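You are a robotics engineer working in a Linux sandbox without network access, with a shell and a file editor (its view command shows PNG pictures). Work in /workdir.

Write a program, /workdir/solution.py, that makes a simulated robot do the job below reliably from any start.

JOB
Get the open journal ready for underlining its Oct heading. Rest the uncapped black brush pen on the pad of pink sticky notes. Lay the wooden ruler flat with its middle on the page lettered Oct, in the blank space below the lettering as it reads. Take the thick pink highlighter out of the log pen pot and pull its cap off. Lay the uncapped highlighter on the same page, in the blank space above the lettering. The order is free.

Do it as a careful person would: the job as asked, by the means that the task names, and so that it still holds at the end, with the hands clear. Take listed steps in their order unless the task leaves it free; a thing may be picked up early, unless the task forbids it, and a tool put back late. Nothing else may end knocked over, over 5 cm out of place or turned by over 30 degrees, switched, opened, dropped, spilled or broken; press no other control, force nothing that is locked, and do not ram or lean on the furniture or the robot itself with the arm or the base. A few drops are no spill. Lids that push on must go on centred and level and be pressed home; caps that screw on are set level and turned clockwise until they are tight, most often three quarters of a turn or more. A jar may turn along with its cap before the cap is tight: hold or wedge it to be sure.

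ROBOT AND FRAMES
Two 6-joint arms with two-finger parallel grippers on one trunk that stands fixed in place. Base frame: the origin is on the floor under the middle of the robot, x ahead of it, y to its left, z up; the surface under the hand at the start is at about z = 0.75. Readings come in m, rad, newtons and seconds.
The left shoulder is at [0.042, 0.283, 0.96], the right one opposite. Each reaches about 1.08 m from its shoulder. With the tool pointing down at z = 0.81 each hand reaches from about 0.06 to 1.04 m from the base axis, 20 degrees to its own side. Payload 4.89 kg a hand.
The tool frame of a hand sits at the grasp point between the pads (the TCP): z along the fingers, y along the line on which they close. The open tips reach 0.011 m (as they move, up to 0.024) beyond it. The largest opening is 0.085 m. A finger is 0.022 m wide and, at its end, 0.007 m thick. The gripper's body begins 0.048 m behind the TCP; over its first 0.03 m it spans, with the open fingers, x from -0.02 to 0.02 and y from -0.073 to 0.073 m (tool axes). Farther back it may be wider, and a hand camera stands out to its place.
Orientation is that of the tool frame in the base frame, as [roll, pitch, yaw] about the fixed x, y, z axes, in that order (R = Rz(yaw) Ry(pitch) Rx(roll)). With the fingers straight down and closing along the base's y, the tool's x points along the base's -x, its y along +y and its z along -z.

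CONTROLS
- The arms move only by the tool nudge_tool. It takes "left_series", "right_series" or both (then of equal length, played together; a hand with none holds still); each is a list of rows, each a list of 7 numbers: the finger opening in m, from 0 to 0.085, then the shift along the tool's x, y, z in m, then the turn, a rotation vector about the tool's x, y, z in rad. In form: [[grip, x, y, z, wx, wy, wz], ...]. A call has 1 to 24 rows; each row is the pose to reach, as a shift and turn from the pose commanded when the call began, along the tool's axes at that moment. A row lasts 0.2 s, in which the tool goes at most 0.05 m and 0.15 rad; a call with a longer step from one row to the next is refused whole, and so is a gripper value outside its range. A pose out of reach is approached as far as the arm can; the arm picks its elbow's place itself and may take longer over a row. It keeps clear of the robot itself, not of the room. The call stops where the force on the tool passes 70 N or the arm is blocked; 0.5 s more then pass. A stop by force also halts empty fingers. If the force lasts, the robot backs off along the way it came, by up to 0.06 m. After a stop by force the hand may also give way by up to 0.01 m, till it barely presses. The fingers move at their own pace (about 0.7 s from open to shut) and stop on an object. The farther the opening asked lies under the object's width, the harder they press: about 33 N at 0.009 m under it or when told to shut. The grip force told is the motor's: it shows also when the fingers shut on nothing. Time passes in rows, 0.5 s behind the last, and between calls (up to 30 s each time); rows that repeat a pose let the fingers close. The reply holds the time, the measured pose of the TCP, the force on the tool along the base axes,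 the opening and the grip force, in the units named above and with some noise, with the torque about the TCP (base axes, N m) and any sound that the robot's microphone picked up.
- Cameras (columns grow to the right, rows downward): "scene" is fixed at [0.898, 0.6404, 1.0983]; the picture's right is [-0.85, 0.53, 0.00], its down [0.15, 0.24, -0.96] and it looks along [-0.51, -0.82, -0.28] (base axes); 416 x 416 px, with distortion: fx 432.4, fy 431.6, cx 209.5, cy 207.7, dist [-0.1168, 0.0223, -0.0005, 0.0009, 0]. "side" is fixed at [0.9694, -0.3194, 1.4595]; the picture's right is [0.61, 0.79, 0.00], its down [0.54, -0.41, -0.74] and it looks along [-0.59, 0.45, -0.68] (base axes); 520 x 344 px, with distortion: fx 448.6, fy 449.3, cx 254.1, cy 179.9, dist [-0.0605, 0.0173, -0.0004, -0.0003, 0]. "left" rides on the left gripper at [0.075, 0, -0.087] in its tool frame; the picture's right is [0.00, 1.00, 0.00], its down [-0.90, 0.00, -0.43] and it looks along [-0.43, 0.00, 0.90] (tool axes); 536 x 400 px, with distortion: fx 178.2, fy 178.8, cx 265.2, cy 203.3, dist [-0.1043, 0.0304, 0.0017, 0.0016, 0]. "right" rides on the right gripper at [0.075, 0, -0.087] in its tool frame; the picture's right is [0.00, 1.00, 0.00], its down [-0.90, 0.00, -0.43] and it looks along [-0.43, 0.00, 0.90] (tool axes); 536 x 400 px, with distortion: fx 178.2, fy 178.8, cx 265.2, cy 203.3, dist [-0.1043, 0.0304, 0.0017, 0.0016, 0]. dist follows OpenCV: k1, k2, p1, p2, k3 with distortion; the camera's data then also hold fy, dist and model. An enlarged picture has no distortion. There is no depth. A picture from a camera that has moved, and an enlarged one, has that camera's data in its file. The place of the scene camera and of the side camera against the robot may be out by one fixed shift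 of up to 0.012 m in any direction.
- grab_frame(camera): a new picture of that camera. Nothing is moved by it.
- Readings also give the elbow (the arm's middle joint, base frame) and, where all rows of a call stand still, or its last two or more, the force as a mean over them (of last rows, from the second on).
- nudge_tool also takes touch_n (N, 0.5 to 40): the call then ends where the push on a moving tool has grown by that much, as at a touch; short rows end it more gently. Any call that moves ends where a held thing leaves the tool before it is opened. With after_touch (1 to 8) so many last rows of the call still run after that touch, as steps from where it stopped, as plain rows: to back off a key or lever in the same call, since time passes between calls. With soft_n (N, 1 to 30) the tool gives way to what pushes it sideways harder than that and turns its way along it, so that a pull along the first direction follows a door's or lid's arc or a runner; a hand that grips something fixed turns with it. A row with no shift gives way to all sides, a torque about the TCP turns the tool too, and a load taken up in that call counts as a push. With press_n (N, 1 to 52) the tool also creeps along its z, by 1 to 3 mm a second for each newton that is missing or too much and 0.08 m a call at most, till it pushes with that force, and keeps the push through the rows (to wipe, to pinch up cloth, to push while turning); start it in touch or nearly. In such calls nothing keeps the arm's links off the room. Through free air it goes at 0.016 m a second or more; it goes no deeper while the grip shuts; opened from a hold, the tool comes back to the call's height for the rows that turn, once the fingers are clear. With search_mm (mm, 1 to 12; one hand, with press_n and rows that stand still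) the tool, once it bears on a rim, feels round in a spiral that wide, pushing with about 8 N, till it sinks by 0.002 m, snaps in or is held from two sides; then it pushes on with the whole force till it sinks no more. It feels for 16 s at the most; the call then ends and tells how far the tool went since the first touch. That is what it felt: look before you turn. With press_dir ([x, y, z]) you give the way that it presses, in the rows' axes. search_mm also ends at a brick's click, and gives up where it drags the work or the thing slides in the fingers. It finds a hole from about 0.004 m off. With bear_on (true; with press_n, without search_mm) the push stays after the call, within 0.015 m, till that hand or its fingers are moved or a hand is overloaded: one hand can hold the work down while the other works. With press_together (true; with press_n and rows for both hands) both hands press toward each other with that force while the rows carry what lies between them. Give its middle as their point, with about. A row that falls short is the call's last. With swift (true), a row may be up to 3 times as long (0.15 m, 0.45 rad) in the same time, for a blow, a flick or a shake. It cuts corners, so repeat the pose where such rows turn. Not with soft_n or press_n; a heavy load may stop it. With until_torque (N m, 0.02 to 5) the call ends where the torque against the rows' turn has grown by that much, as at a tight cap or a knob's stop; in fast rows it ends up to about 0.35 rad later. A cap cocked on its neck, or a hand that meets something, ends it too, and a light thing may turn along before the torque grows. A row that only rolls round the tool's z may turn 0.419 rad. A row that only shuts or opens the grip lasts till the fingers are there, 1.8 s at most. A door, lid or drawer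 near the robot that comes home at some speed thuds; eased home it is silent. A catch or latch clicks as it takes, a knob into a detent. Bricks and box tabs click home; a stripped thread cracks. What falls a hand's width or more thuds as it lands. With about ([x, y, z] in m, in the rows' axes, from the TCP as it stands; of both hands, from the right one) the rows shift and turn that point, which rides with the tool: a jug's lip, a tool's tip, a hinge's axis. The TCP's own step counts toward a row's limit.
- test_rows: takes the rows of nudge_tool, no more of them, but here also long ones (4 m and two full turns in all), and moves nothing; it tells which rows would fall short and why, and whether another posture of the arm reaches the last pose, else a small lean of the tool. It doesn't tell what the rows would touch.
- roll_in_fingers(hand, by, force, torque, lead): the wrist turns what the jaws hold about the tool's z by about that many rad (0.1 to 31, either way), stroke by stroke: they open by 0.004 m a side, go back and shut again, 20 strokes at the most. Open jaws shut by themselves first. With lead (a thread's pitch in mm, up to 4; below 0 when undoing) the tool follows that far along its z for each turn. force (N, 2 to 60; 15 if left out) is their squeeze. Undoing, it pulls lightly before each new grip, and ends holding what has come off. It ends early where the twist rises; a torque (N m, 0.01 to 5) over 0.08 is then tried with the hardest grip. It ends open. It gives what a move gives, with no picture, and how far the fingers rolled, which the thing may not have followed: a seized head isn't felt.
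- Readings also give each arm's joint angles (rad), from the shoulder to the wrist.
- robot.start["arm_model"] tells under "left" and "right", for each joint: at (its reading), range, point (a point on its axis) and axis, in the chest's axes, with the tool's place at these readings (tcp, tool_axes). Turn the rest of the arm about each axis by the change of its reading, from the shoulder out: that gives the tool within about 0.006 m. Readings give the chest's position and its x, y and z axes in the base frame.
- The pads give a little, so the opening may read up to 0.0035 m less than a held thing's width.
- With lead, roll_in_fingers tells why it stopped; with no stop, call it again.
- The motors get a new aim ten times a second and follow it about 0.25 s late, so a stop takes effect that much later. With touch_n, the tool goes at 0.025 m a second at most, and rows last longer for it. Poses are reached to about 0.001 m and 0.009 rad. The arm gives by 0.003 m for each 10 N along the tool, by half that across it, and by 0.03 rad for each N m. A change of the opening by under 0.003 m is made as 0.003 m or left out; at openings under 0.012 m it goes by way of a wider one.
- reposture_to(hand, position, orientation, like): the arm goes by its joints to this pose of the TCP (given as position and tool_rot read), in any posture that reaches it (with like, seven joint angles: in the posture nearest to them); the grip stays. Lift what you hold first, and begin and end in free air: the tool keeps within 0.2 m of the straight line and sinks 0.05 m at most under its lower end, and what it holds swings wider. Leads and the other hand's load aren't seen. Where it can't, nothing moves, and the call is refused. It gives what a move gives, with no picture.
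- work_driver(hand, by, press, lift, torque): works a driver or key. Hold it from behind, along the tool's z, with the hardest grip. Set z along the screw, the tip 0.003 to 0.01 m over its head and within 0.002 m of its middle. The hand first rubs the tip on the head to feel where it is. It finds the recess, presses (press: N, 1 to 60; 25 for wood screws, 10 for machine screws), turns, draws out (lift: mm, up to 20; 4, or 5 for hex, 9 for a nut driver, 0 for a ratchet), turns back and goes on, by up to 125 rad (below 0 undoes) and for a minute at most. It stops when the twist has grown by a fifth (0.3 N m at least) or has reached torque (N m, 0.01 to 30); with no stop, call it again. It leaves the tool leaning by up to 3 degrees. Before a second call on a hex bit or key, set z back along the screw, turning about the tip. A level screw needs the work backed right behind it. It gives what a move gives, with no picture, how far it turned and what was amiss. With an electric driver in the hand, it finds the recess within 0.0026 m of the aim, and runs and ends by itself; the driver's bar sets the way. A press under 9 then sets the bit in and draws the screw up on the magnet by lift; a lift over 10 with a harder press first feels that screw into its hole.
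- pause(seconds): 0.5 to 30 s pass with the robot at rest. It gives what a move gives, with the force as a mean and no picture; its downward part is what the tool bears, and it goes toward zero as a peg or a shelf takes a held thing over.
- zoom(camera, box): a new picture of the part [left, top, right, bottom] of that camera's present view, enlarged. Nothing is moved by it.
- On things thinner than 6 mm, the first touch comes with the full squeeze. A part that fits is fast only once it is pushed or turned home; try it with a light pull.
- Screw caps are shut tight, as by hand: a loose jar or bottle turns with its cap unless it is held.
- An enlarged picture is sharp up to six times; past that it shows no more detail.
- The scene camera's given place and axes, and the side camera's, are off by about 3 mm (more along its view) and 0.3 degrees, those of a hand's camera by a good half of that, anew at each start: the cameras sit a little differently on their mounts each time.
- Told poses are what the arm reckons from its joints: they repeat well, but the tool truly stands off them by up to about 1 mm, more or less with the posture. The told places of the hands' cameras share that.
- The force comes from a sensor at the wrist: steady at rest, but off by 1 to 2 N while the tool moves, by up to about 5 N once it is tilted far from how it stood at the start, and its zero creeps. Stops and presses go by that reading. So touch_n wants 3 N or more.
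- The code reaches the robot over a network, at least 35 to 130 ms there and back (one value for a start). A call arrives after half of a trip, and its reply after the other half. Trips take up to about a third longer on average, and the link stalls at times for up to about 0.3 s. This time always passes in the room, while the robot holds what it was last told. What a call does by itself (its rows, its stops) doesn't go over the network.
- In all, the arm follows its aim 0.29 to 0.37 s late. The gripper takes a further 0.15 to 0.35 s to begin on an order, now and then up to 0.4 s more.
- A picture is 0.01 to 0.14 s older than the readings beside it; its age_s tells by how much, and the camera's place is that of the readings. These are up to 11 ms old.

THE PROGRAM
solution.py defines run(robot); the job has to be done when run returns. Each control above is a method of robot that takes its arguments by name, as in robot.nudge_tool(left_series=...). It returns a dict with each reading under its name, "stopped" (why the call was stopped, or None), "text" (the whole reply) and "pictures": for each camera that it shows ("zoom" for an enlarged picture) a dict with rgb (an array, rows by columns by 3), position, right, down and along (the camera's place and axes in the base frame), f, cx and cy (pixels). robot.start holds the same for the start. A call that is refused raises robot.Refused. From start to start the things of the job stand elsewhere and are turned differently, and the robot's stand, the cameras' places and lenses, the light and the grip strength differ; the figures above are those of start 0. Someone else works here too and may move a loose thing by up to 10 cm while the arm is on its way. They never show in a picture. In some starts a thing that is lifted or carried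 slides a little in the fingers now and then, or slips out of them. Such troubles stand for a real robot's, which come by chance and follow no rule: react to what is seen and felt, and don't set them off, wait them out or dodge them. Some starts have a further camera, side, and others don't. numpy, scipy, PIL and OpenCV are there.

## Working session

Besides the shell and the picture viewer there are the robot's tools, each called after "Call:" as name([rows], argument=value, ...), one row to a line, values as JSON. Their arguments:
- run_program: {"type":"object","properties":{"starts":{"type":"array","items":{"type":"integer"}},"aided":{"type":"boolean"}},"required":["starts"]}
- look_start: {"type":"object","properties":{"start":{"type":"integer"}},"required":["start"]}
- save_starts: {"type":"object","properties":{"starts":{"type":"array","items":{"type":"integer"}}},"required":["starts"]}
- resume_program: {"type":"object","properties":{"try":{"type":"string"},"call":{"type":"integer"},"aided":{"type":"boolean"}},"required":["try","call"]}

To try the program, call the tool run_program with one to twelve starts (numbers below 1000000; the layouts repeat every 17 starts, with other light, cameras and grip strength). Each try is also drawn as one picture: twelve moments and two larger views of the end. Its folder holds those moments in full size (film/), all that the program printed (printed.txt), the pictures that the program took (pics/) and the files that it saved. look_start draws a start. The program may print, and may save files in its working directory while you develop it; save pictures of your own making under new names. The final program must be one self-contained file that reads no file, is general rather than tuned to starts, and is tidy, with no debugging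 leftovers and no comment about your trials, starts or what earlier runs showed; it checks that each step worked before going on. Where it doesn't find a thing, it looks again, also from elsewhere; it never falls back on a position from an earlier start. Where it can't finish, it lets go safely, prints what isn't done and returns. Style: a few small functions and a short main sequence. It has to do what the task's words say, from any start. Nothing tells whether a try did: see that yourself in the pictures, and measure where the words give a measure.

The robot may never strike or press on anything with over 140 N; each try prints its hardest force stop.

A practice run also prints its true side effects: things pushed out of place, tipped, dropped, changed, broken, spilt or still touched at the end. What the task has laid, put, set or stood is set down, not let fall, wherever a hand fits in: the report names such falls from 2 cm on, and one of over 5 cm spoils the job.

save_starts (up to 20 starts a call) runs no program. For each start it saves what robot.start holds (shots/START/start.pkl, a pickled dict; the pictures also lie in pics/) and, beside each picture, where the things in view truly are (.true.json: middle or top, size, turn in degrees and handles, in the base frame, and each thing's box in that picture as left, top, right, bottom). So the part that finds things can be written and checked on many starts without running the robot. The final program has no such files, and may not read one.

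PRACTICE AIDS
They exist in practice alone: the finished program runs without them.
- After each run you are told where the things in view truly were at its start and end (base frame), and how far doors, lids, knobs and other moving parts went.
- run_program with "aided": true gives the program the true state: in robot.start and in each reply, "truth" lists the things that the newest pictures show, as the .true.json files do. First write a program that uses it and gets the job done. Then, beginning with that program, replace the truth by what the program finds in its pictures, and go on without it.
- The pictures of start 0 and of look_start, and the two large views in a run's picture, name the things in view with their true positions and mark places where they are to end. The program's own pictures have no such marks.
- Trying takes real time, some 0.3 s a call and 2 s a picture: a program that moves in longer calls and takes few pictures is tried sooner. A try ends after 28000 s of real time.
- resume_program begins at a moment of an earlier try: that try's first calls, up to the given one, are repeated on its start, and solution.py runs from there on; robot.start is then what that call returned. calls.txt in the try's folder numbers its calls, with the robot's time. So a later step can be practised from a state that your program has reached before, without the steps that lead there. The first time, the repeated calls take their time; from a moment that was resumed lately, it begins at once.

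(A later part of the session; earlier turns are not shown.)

View /workdir/dev/m0.png

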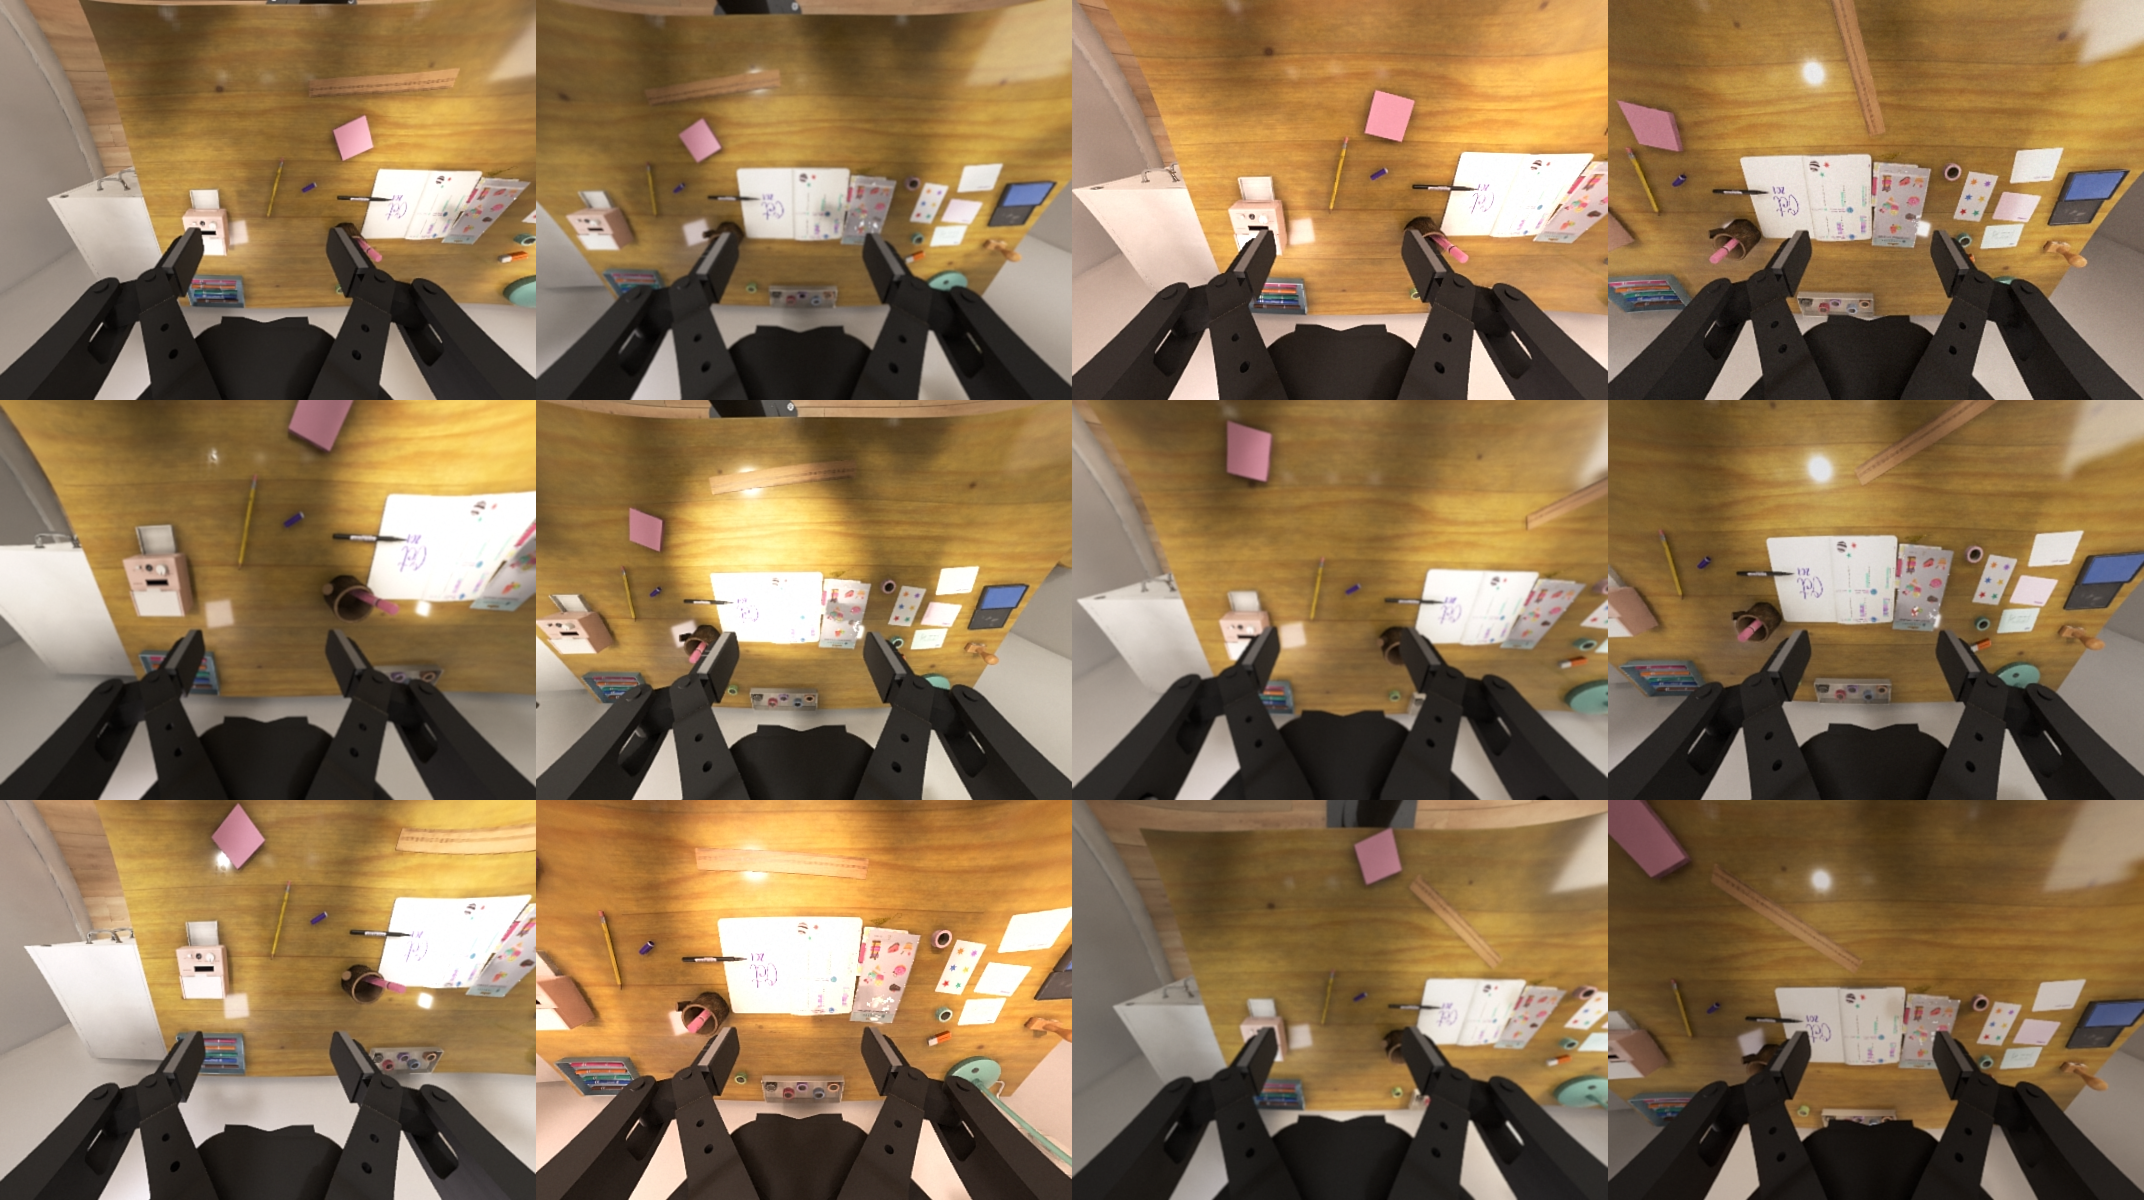

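View /workdir/dev/m1.png

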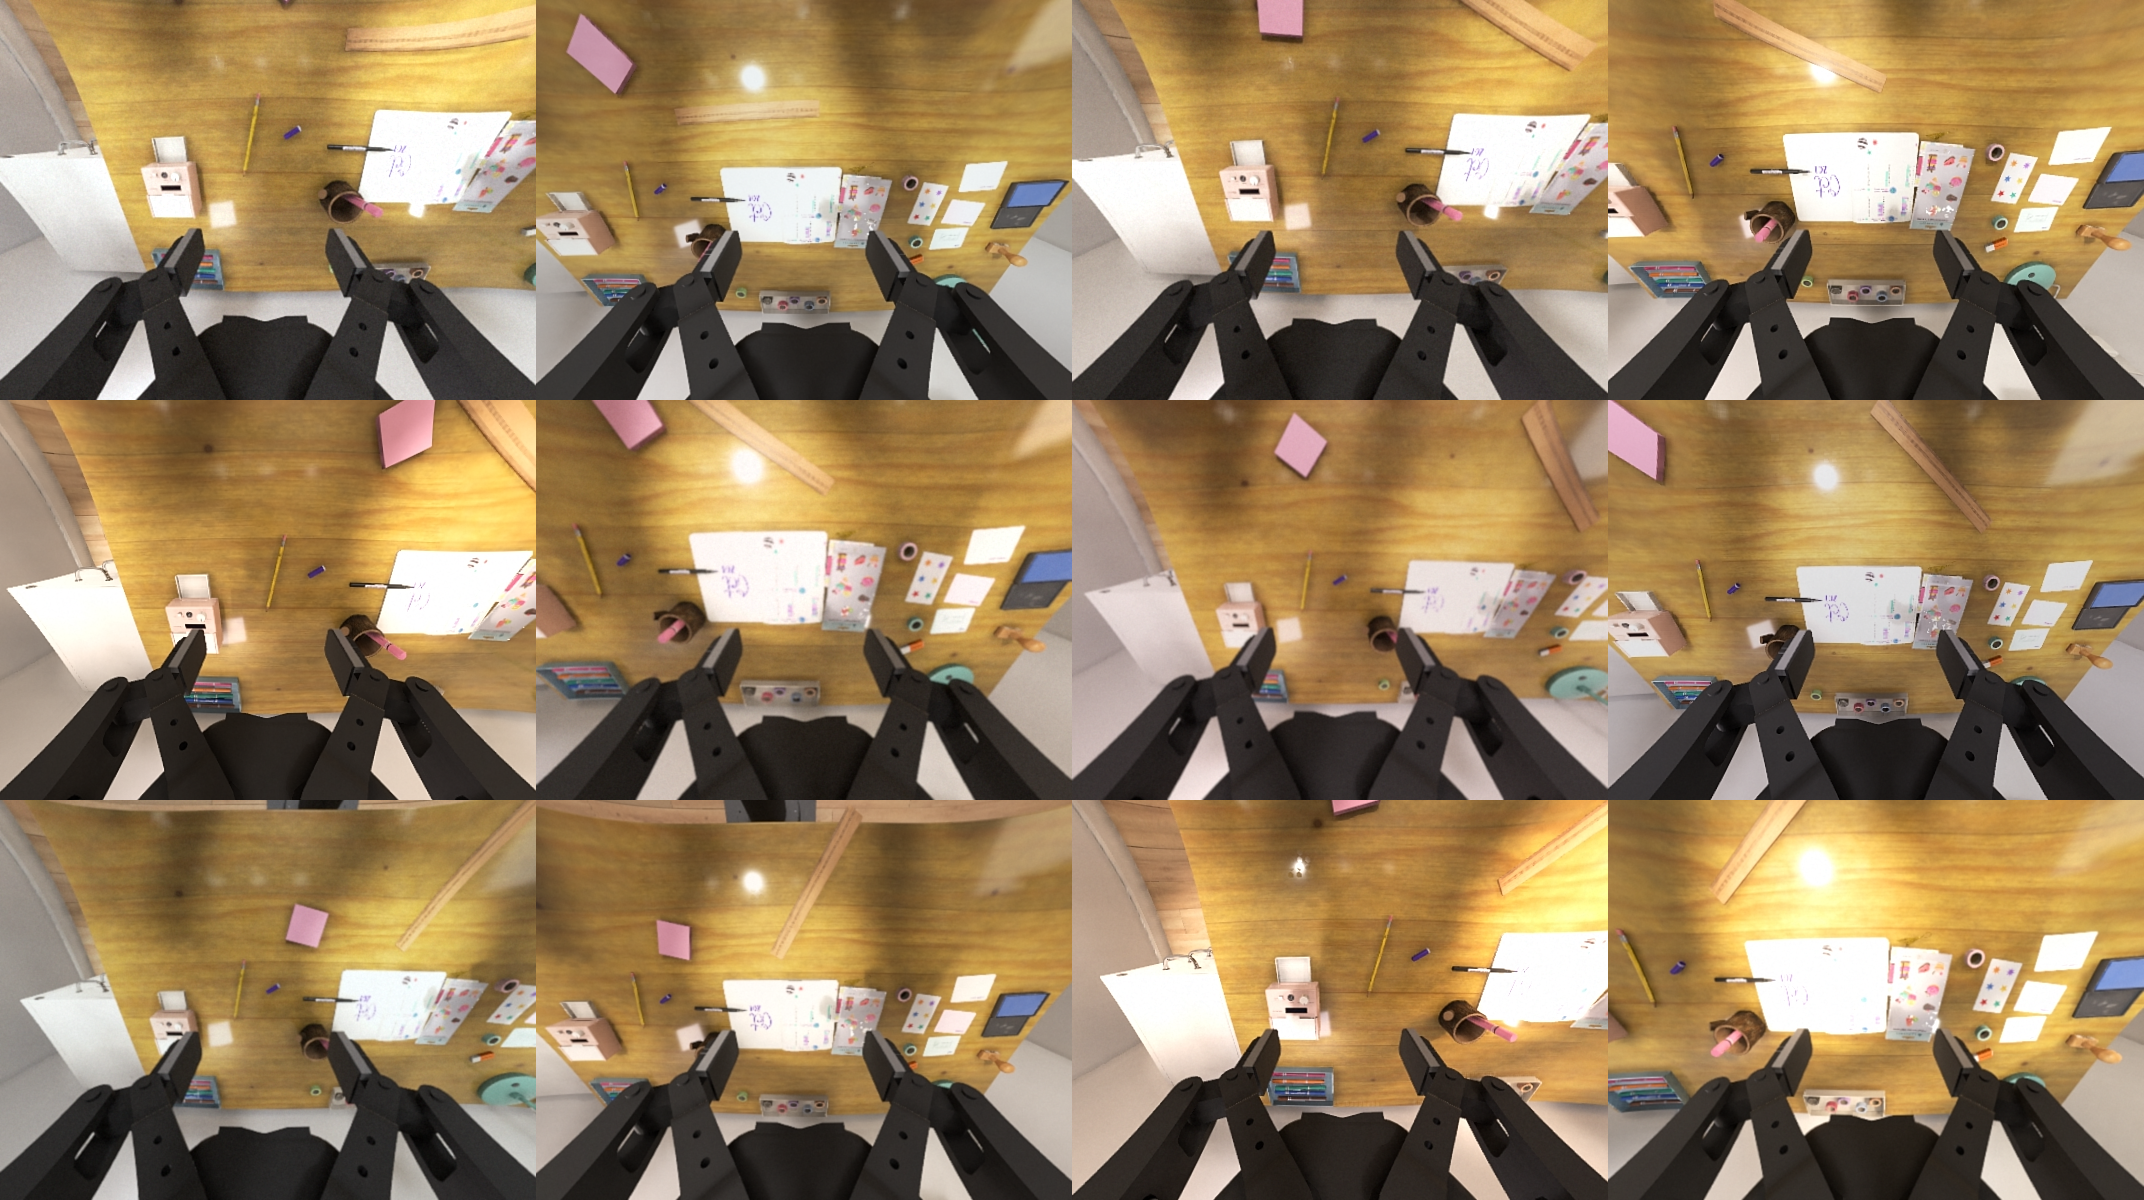

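View /workdir/dev/m2.png

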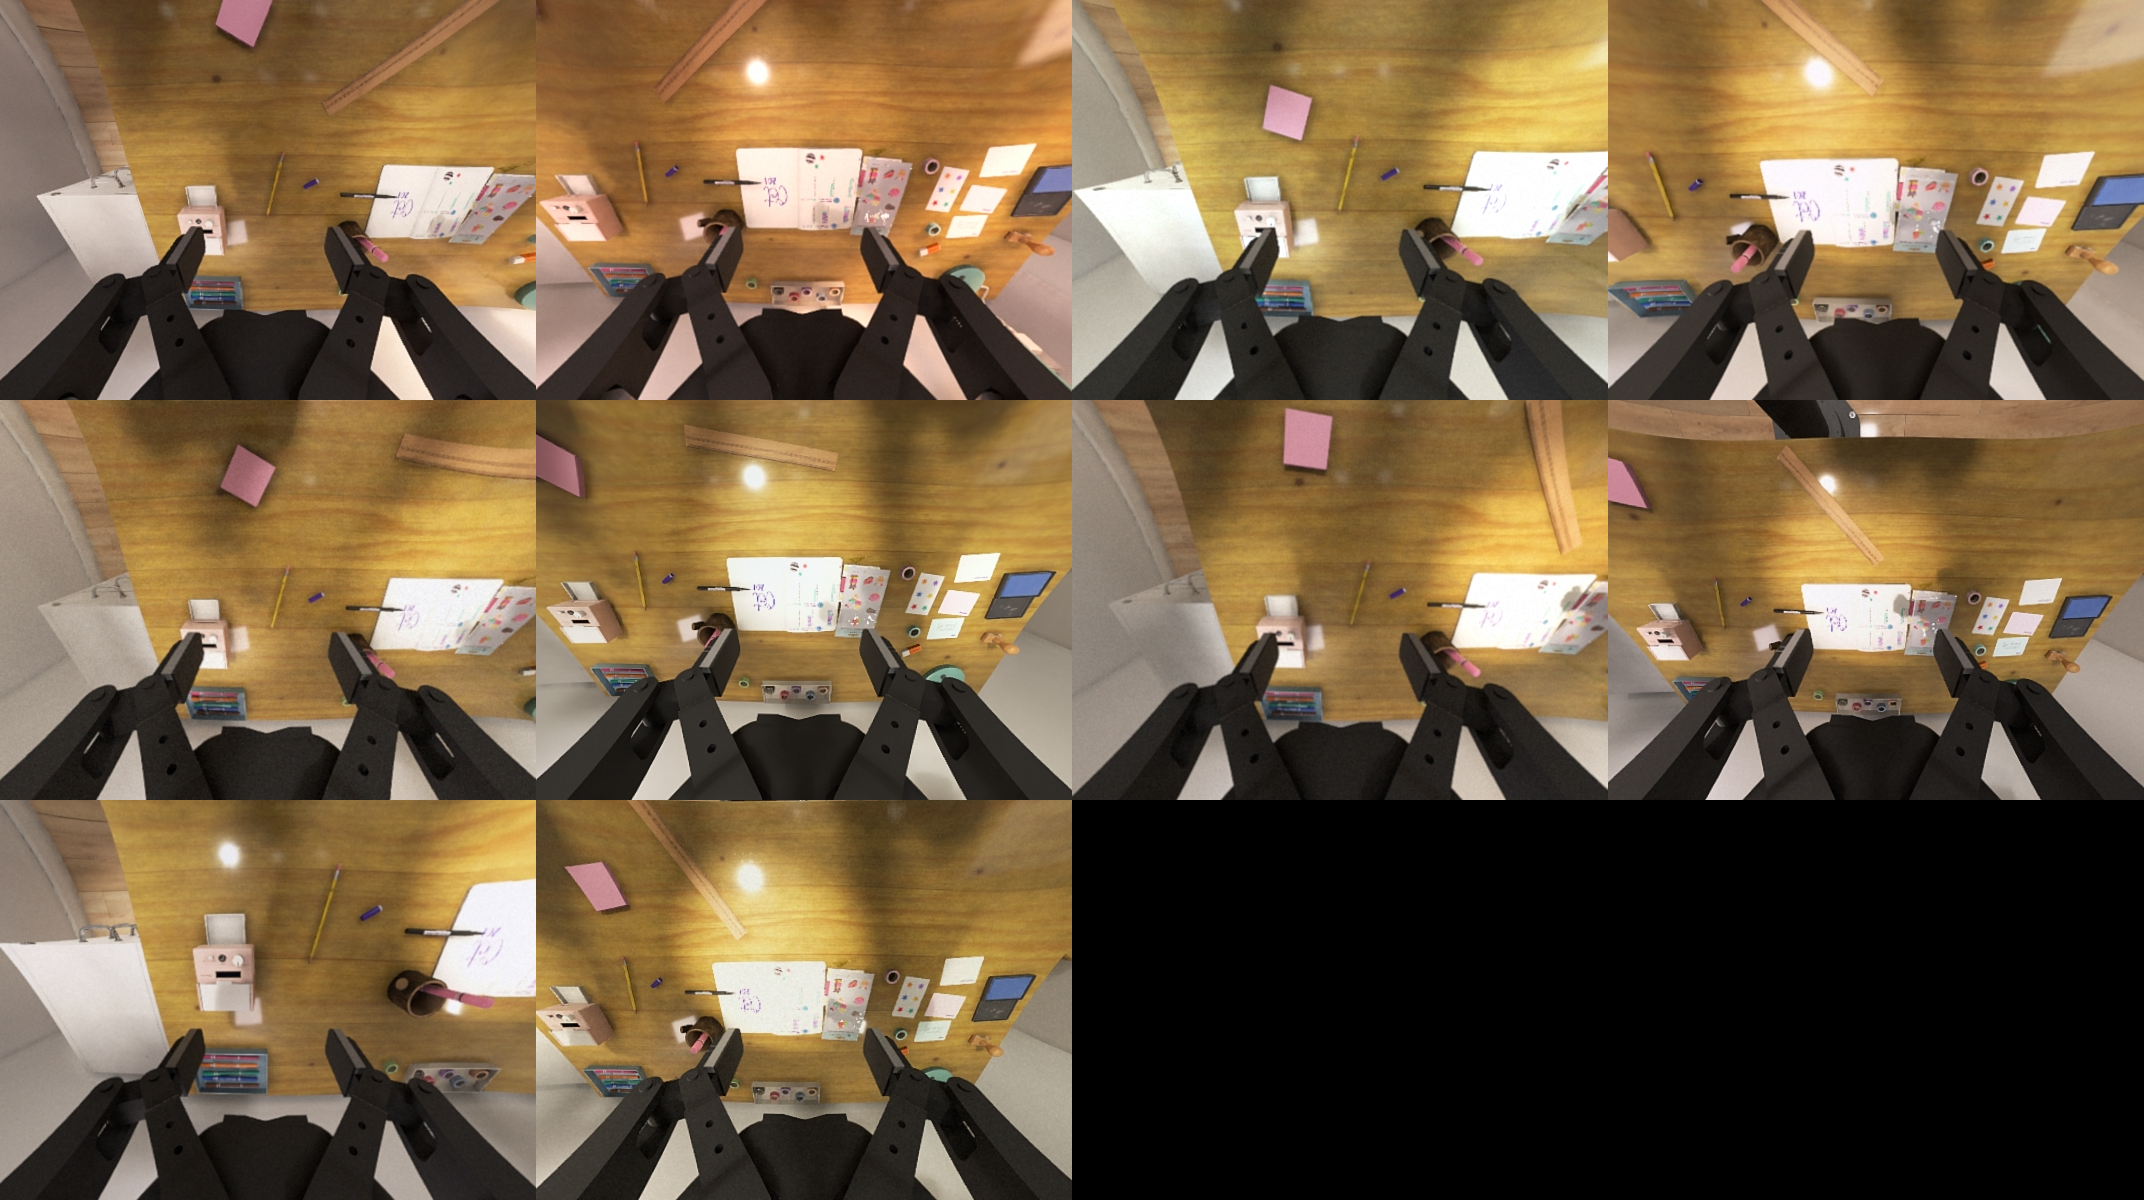

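```bash
cd /workdir; cat > dev/lib0.py <<'E'
import pickle
import numpy as np
from scipy.spatial.transform import Rotation as Rot

def down(yaw):
    return Rot.from_euler('z', yaw).as_matrix() @ np.diag([-1.0, 1.0, -1.0])

class Rig:
    def __init__(s, robot):
        s.r = robot; s.s = robot.start; s.grip = {h: min(0.085, s.s[h+'_gripper_width']) for h in ('left','right')}
        s.n = 0
    def pose(s, h):
        return np.array(s.s[h+'_position']), Rot.from_euler('xyz', s.s[h+'_tool_rot']).as_matrix()
    def move(s, goals, step=0.04, hold=0, **kw):
        d = {}; n = 1
        for h, (p, R, g) in goals.items():
            p0, R0 = s.pose(h)
            p = p0 if p is None else np.array(p); R = R0 if R is None else R
            if g is not None: s.grip[h] = g
            d[h] = R0.T @ (p - p0), Rot.from_matrix(R0.T @ R).as_rotvec()
            n = max(n, int(np.ceil(np.linalg.norm(d[h][0]) / step)), int(np.ceil(np.linalg.norm(d[h][1]) / 0.14)))
        fr = [i / n for i in range(1, n + 1)] + [1.0] * hold
        s.s = s.r.nudge_tool(**{h + '_series': [[s.grip[h], *map(float, a * f), *map(float, b * f)] for f in fr] for h, (a, b) in d.items()}, **kw)
        return s.s
    def pic(s, cam, name, box=None):
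        r = s.r.grab_frame(camera=cam) if box is None else s.r.zoom(camera=cam, box=box)
        p = r['pictures'][cam if box is None else 'zoom']
        pickle.dump((dict(p), r.get('truth')), open(f'x_{name}.pkl', 'wb'))
        return r
E
cat dev/lib0.py > solution.py; cat >> solution.py <<'E'

def run(robot):
    g = Rig(robot)
    r = g.move({'left': ([0.42, 0.2, 1.12], down(0), None), 'right': ([0.42, -0.2, 1.12], down(0), None)})
    print(r['text']); print(list(r.keys()), list(r['pictures'].keys()))
    r = g.pic('left', 'ovl'); print(r['text'], list(r.keys()))
    g.pic('right', 'ovr')
    r = g.pic('left', 'z1', [0, 0, 536, 400]); print(r['text'], {k: (v if k != 'rgb' else v.shape) for k, v in r['pictures']['zoom'].items()})
    r = g.move({'left': ([0.70, 0.12, 0.95], down(0), None), 'right': ([0.42, -0.25, 0.80], down(0), None)})
    print(r['text'])
    g.pic('left', 'j')
    r = g.pic('left', 'jz', [130, 40, 400, 240]); print(r['text'], {k: (v if k != 'rgb' else v.shape) for k, v in r['pictures']['zoom'].items()})
    r = g.pic('left', 'pz', [130, 160, 230, 260]); print(r['text'], {k: (v if k != 'rgb' else v.shape) for k, v in r['pictures']['zoom'].items()})
    r = g.pic('scene', 'sz', [40, 210, 150, 320])
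    r = g.pic('scene', 'sz2', [90, 230, 330, 410])
    for w in (0.085, 0.06, 0.05, 0.04, 0.034, 0.025, 0.016, 0.0):
        g.move({'right': ([0.42, -0.25, 0.785], down(0), w)}, hold=4)
        r = g.move({'right': ([0.42, -0.25, 0.755], down(0), w)}, step=0.0015, touch_n=4)
        print(w, r['time'], r['stopped'], r['right_position'], r['right_force'], r['right_gripper_width'])
        r = robot.pause(seconds=0.5); g.s = r
        print('   ', r['right_position'], r['right_force'], r['right_tool_rot'])
    g.move({'right': ([0.42, -0.25, 0.9], down(0), 0.085)})
E
```

```text
(no output)
```

Call:
run_program(starts=[0], aided=true)

```text
start 0: the program ran to its end; ended at 52 s after 35 calls; force stops 0; side effects: none; picture: runs/002_start0/film.png
truly, at the start (base frame, m): purple-ink brush pen middle [0.628, 0.042, 0.761], turned -1.0 degrees; sticky notes middle [0.479, -0.021, 0.755], turned 26.0 degrees; ruler middle [0.366, 0.023, 0.751], turned -85.0 degrees; october page foot space top [0.592, 0.13, 0.757], turned -90.0 degrees; pink highlighter middle [0.73, 0.027, 0.818], turned 77.0 degrees; october page heading space top [0.728, 0.13, 0.757], turned -90.0 degrees; striped planet sticker middle [0.571, 0.229, 0.766], turned -90.0 degrees; coral sunburst sticker middle [0.569, 0.255, 0.766], turned -90.0 degrees; pencil middle [0.61, -0.2, 0.754], turned -12.0 degrees; slim teal star sticker middle [0.59, 0.242, 0.766], turned -90.0 degrees; thermal printer design dial middle [0.679, -0.352, 0.807], turned to -0.0 degrees (shut -45.0, open 45.0); purple pen cap middle [0.601, -0.112, 0.755], turned 32.0 degrees; tracker page fold middle [0.656, 0.241, 0.766], turned to -0.6 degrees (shut 0.0, open 60.0); pink highlighter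 cap middle [0.725, 0.035, 0.866], turned 77.0 degrees; tracker page fold middle [0.656, 0.217, 0.764], turned to 0.0 degrees (shut 0.0, open 60.0); tracker page middle [0.656, 0.205, 0.761], turned to -0.3 degrees (shut 0.0, open 124.0)
truly, at the end (base frame, m): purple-ink brush pen middle [0.628, 0.042, 0.761], turned -1.0 degrees; sticky notes middle [0.479, -0.021, 0.755], turned 26.0 degrees; ruler middle [0.366, 0.023, 0.751], turned -85.0 degrees; october page foot space top [0.592, 0.13, 0.757], turned -90.0 degrees; pink highlighter middle [0.73, 0.027, 0.818], turned 77.0 degrees; october page heading space top [0.728, 0.13, 0.757], turned -90.0 degrees; pink highlighter cap middle [0.725, 0.035, 0.866], turned 77.0 degrees; october page middle [0.655, 0.129, 0.757], turned to -0.0 degrees (shut 0.0, open 178.0); blank page middle [0.655, 0.129, 0.756], turned to -0.0 degrees (shut 0.0, open 178.0); bullet journal middle [0.655, 0.13, 0.753], turned -90.0 degrees; tracker page middle [0.656, 0.205, 0.761], turned to -0.3 degrees (shut 0.0, open 124.0); tracker page fold middle [0.656, 0.217, 0.764], turned to 0.0 degrees (shut 0.0, open 60.0); log pen pot middle [0.748, -0.002, 0.782], turned -90.0 degrees; tracker page fold middle [0.656, 0.241, 0.766], turned to -0.6 degrees (shut 0.0, open 60.0); pencil middle [0.61, -0.2, 0.754], turned -12.0 degrees; slim teal star sticker middle [0.59, 0.242, 0.766], turned -90.0 degrees
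truly, parts that move: thermal printer design dial turns from -45 (shut) to 45 (open) degrees: -0 at the start, -0 to -0 on the way, -0 at the end; tracker page fold turns from 0 (shut) to 60 (open) degrees: -0.6 at the start, -0.6 to -0.6 on the way, -0.6 at the end; tracker page fold turns from 0 (shut) to 60 (open) degrees: 0 at the start, 0 to 0 on the way, 0 at the end; tracker page turns from 0 (shut) to 124 (open) degrees: -0.3 at the start, -0.3 to -0.3 on the way, -0.3 at the end; october page turns from 0 (shut) to 178 (open) degrees: -0 at the start, -0 to -0 on the way, -0 at the end; blank page turns from 0 (shut) to 178 (open) degrees: -0 at the start, -0 to -0 on the way, -0 at the end
own': array([0.9034, 0.    , 0.4288]), 'along': array([ 0.4288,  0.    , -0.9034]), 'f': 662.5, 'cx': 602.7, 'cy': 171.9, 'age_s': 0.067, 'rgb': (396, 536, 3)}
0.085 10.5 stopped in row 19 (right hand): the force on the tool changed by as much as was asked; the commanded pose now lies on the row's line, as far along as the tool got [0.4204, -0.25, 0.7609] [0.7, 0.0, 0.9] 0.0851
    [0.4203, -0.2499, 0.761] [0.4, -0.4, 0.8] [-3.138, -0.003, -3.136]
0.06 16.5 stopped in row 13 (right hand): the force on the tool changed by as much as was asked; the commanded pose now lies on the row's line, as far along as the tool got [0.4195, -0.25, 0.7687] [-0.8, -0.6, 0.9] 0.0605
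    [0.4195, -0.25, 0.7687] [-0.8, -0.7, 0.6] [3.14, 0.002, -3.138]
0.05 22.1 stopped in row 12 (right hand): the force on the tool changed by as much as was asked; the commanded pose now lies on the row's line, as far along as the tool got [0.4204, -0.2505, 0.7709] [0.0, -0.5, 0.4] 0.0504
    [0.4204, -0.2505, 0.7709] [-0.5, -0.5, 0.4] [3.14, 0.002, 3.136]
0.04 27.6 stopped in row 11 (right hand): the force on the tool changed by as much as was asked; the commanded pose now lies on the row's line, as far along as the tool got [0.4198, -0.2494, 0.7725] [0.1, 0.5, 0.4] 0.0403
    [0.4198, -0.2494, 0.7725] [-0.4, 0.2, 0.0] [-3.137, -0.003, -3.138]
0.034 33.1 stopped in row 11 (right hand): the force on the tool changed by as much as was asked; the commanded pose now lies on the row's line, as far along as the tool got [0.4205, -0.2499, 0.7728] [-0.1, -0.3, 0.0] 0.0344
    [0.4205, -0.2499, 0.7729] [-0.1, -0.4, 0.3] [3.14, 0.002, 3.136]
0.025 38.5 stopped in row 10 (right hand): the force on the tool changed by as much as was asked; the commanded pose now lies on the row's line, as far along as the tool got [0.4193, -0.2503, 0.7739] [0.0, -0.4, 1.0] 0.0253
    [0.4193, -0.2503, 0.7739] [-0.4, -0.2, 1.1] [3.14, 0.002, -3.138]
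0.016 43.9 stopped in row 10 (right hand): the force on the tool changed by as much as was asked; the commanded pose now lies on the row's line, as far along as the tool got [0.4201, -0.2496, 0.7741] [-0.3, -0.8, 0.4] 0.0163
    [0.4201, -0.2496, 0.7741] [-0.9, -0.6, 0.5] [-3.137, -0.004, 3.136]
0.0 49.3 stopped in row 11 (right hand): the force on the tool changed by as much as was asked; the commanded pose now lies on the row's line, as far along as the tool got [0.4198, -0.2505, 0.7738] [0.3, -0.3, 0.1] 0.0
    [0.4198, -0.2505, 0.7738] [0.1, -0.6, -0.1] [3.14, 0.0, -3.138]
```

```bash
cd /workdir; ls runs/002_start0 runs/002_start0/pics; head -c 4500 runs/002_start0/printed.txt; head -12 runs/002_start0/calls.txt | cut -c1-200
```

```text
runs/002_start0:
calls.txt
film
film.png
pics
printed.txt
solution.py
x_j.pkl
x_jz.pkl
x_ovl.pkl
x_ovr.pkl
x_pz.pkl
x_sz.pkl
x_sz2.pkl
x_z1.pkl

runs/002_start0/pics:
000_left.json
000_left.png
000_right.json
000_right.png
000_scene.json
000_scene.png
000_side.json
000_side.png
002_left.json
002_left.png
003_right.json
003_right.png
004_zoom.json
004_zoom.png
006_left.json
006_left.png
007_zoom.json
007_zoom.png
008_zoom.json
008_zoom.png
009_zoom.json
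009_zoom.png
010_zoom.json
010_zoom.png
time: 1.5
left_position: [0.4196, 0.2, 1.12]
left_tool_rot: [3.142, 0.0, -3.142]
left_force: [0.6, -0.1, 0.3]
left_moment: [0.02, 0.06, -0.02]
left_gripper_width: 0.0851
left_gripper_force: 0.0
left_joint angles: [0.227, -0.218, 0.0, 1.822, 1.604, 1.571, 0.225]
left_elbow: [-0.0309, 0.4341, 1.375]
right_position: [0.4203, -0.2, 1.1199]
right_tool_rot: [3.14, 0.002, 3.14]
right_force: [-0.1, -0.1, -0.1]
right_moment: [0.01, -0.02, 0.01]
right_gripper_width: 0.0851
right_gripper_force: 0.1
right_joint angles: [0.225, -0.218, 0.0, 1.822, 1.606, 1.571, 0.225]
right_elbow: [-0.0311, -0.4342, 1.3751]
left joints allow a turn about the tool's z of: [3.142, -2.793]
right joints allow a turn about the tool's z of: [2.793, -3.142]
chest position: [0.0001, -0.0, 0.96]
chest axes: [[1.0, 0.0, -0.0001], [0.0, 1.0, 0.0], [0.0001, 0.0, 1.0]]
['stopped', 'text', 'time', 'left_position', 'left_tool_rot', 'left_force', 'left_moment', 'left_gripper_width', 'left_gripper_force', 'left_joint angles', 'left_elbow', 'right_position', 'right_tool_rot', 'right_force', 'right_moment', 'right_gripper_width', 'right_gripper_force', 'right_joint angles', 'right_elbow', "left joints allow a turn about the tool's z of", "right joints allow a turn about the tool's z of", 'chest position', 'chest axes', 'truth', 'pictures'] []
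taken ['stopped', 'text', 'taken', 'truth', 'pictures']
0.91 times; it has an f, cx and cy of its own {'position': array([0.3449, 0.1992, 1.207 ]), 'right': array([-5.e-04,  1.e+00,  0.e+00]), 'down': array([9.029e-01, 5.000e-04, 4.299e-01]), 'along': array([ 4.299e-01,  2.000e-04, -9.029e-01]), 'f': 161.3, 'cx': 267.5, 'cy': 202.5, 'age_s': 0.085, 'rgb': (396, 536, 3)}
time: 4.1
left_position: [0.7001, 0.1199, 0.9499]
left_tool_rot: [3.14, -0.002, -3.142]
left_force: [0.1, 0.0, 0.7]
left_moment: [0.02, 0.02, 0.01]
left_gripper_width: 0.0851
left_gripper_force: 0.0
left_joint angles: [0.248, 0.557, 0.0, 1.349, 1.902, 1.571, 0.246]
left_elbow: [0.2761, 0.3581, 1.321]
right_position: [0.4198, -0.2507, 0.8003]
right_tool_rot: [3.14, 0.0, 3.14]
right_force: [0.2, -0.1, 0.6]
right_moment: [0.01, 0.03, 0.01]
right_gripper_width: 0.0851
right_gripper_force: 0.0
right_joint angles: [0.096, 0.171, 0.0, 2.429, 2.601, 1.569, 0.096]
right_elbow: [0.1321, -0.4059, 1.3789]
left joints allow a turn about the tool's z of: [3.316, -2.793]
right joints allow a turn about the tool's z of: [2.967, -3.142]
chest position: [0.0003, -0.0001, 0.96]
chest axes: [[1.0, -0.0001, -0.0002], [0.0001, 1.0, 0.0001], [0.0002, -0.0001, 1.0]]
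1.80 times; it has an f, cx and cy of its own {'position': array([0.6257, 0.1192, 1.0371]), 'right': array([0.e+00, 1.e+00, 2.e-04]), 'down': array([ 9.036e-01, -1.000e-04,  4.285e-01]), 'along': array([ 4.285e-01,  2.000e-04, -9.036e-01]), 'f': 320.8, 'cx': 270.0, 'cy': 325.3, 'age_s': 0.083, 'rgb': (396, 536, 3)}
3.72 times; it has an f, cx and cy of its own {'position': array([0.6256, 0.1193, 1.0372]), 'right': array([-1.e-04,  1.e+00,  0.e+00]), 'down': array([0.9034, 0.    , 0.4288]), 'along': array([ 0.4288,  0.    , -0.9034]), 'f': 662.5, 'cx': 602.7, 'cy': 171.9, 'age_s': 0.067, 'rgb': (396, 536, 3)}
0.085 10.5 stopped in row 19 (right hand): the force on the tool changed by as much as was asked; the commanded pose now lies on the row's line, as far along as the tool got [0.4204, -0.25, 0.7609] [0.7, 0.0, 0.9] 0.0851
    [0.4203, -0.2499, 0.761] [0.4, -0.4, 0.8] [-3.138, -0.003, -3.136]
0.06 16.5 stopped in row 13 (right hand): the force on the tool changed by as much as was asked; the commanded pose now lies on the row's line, as far along as the tool got [0.4195, -0.25, 0.7687] [-0.8, -0.6, 0.9] 0.0605
    [0.4195, -0.25, 0.7687] [-0.8, -0.7, 0.6] [3.14, 0.002, -3.138]
0.05 22.1 stopped in row 12 (right hand): the force on the tool changed by as much as was asked; the commanded pose now lies on the row's line, as far along as the tool got [0.4204, -0.2505, 0.7709] [0.0, -0.5, 0.4] 0.0504
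    [0.4204, -0.2505, 0.7709] [-0.5, -0.5, 0.4] [3.14, 0.002, 3.136]
0.04 27.6 stopped in row 11 (right hand): the force on the tool changed by as much as was asked; the commanded pose now lies on the row's line, as far along as the tool got [0.4198, -0.2494, 0.7725] [0.1, 0.5, 0.4] 0.0403
    [0.4198, -0.2494, 0.7725] [-0.4, 0.2, 0.0] [-3.137, -0.003, -3.138]
0.034 33.1 stopped in row 11 (right hand): the force on the tool changed by as much as was asked; the commanded pose now lies on the row's line, as far along as the tool go1 1.5 s nudge_tool
2 1.5 s grab_frame
3 1.6 s grab_frame
4 1.6 s zoom
5 4.1 s nudge_tool
6 4.2 s grab_frame
7 4.2 s zoom
8 4.3 s zoom
9 4.3 s zoom
10 4.4 s zoom
11 6.1 s nudge_tool
12 10.5 s nudge_tool
```

```bash
cd /workdir; cat > dev/mont.py <<'E'
import sys
from PIL import Image, ImageDraw
def mont(files,out,cols=3,cell=(536,400),label=True):
    rows=(len(files)+cols-1)//cols
    W=Image.new('RGB',(cell[0]*cols,cell[1]*rows))
    for i,f in enumerate(files):
        im=Image.open(f).convert('RGB') if isinstance(f,str) else Image.fromarray(f)
        k=min(cell[0]/im.width,cell[1]/im.height)
        im=im.resize((int(im.width*k),int(im.height*k)),Image.LANCZOS)
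        if label and isinstance(f,str): ImageDraw.Draw(im).text((2,2),'/'.join(f.split('/')[-3::2]),fill=(0,255,255))
        W.paste(im,(cell[0]*(i%cols),cell[1]*(i//cols)))
    W.save(out)
if __name__=='__main__':
    mont(sys.argv[3:],'/workdir/dev/v.png',int(sys.argv[1]),(int(sys.argv[2]),int(int(sys.argv[2])*0.746)))
E
P=runs/002_start0/pics; python3 dev/mont.py 3 536 $P/002_left.png $P/006_left.png $P/007_zoom.png $P/008_zoom.png $P/009_zoom.png $P/010_zoom.png
```

```text
(no output)
```

View /workdir/dev/v.png

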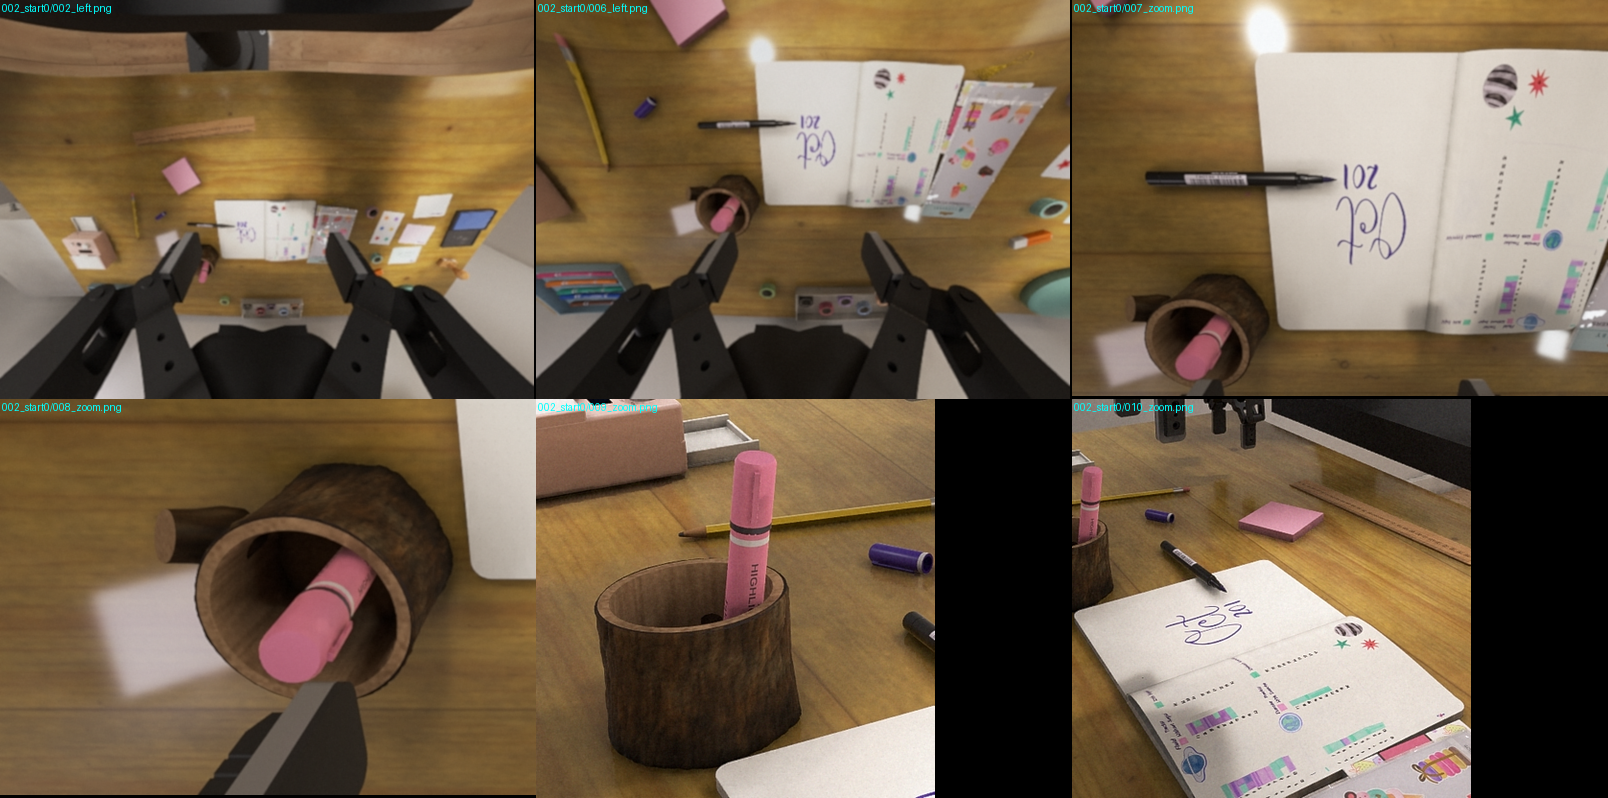

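```bash
cd /workdir; python3 dev/mont.py 4 450 shots/1/pics/000_scene.png shots/4/pics/000_scene.png shots/7/pics/000_scene.png shots/13/pics/000_scene.png shots/5/pics/000_side.png shots/6/pics/000_side.png shots/9/pics/000_side.png shots/2/pics/000_scene.png
```

```text
(no output)
```

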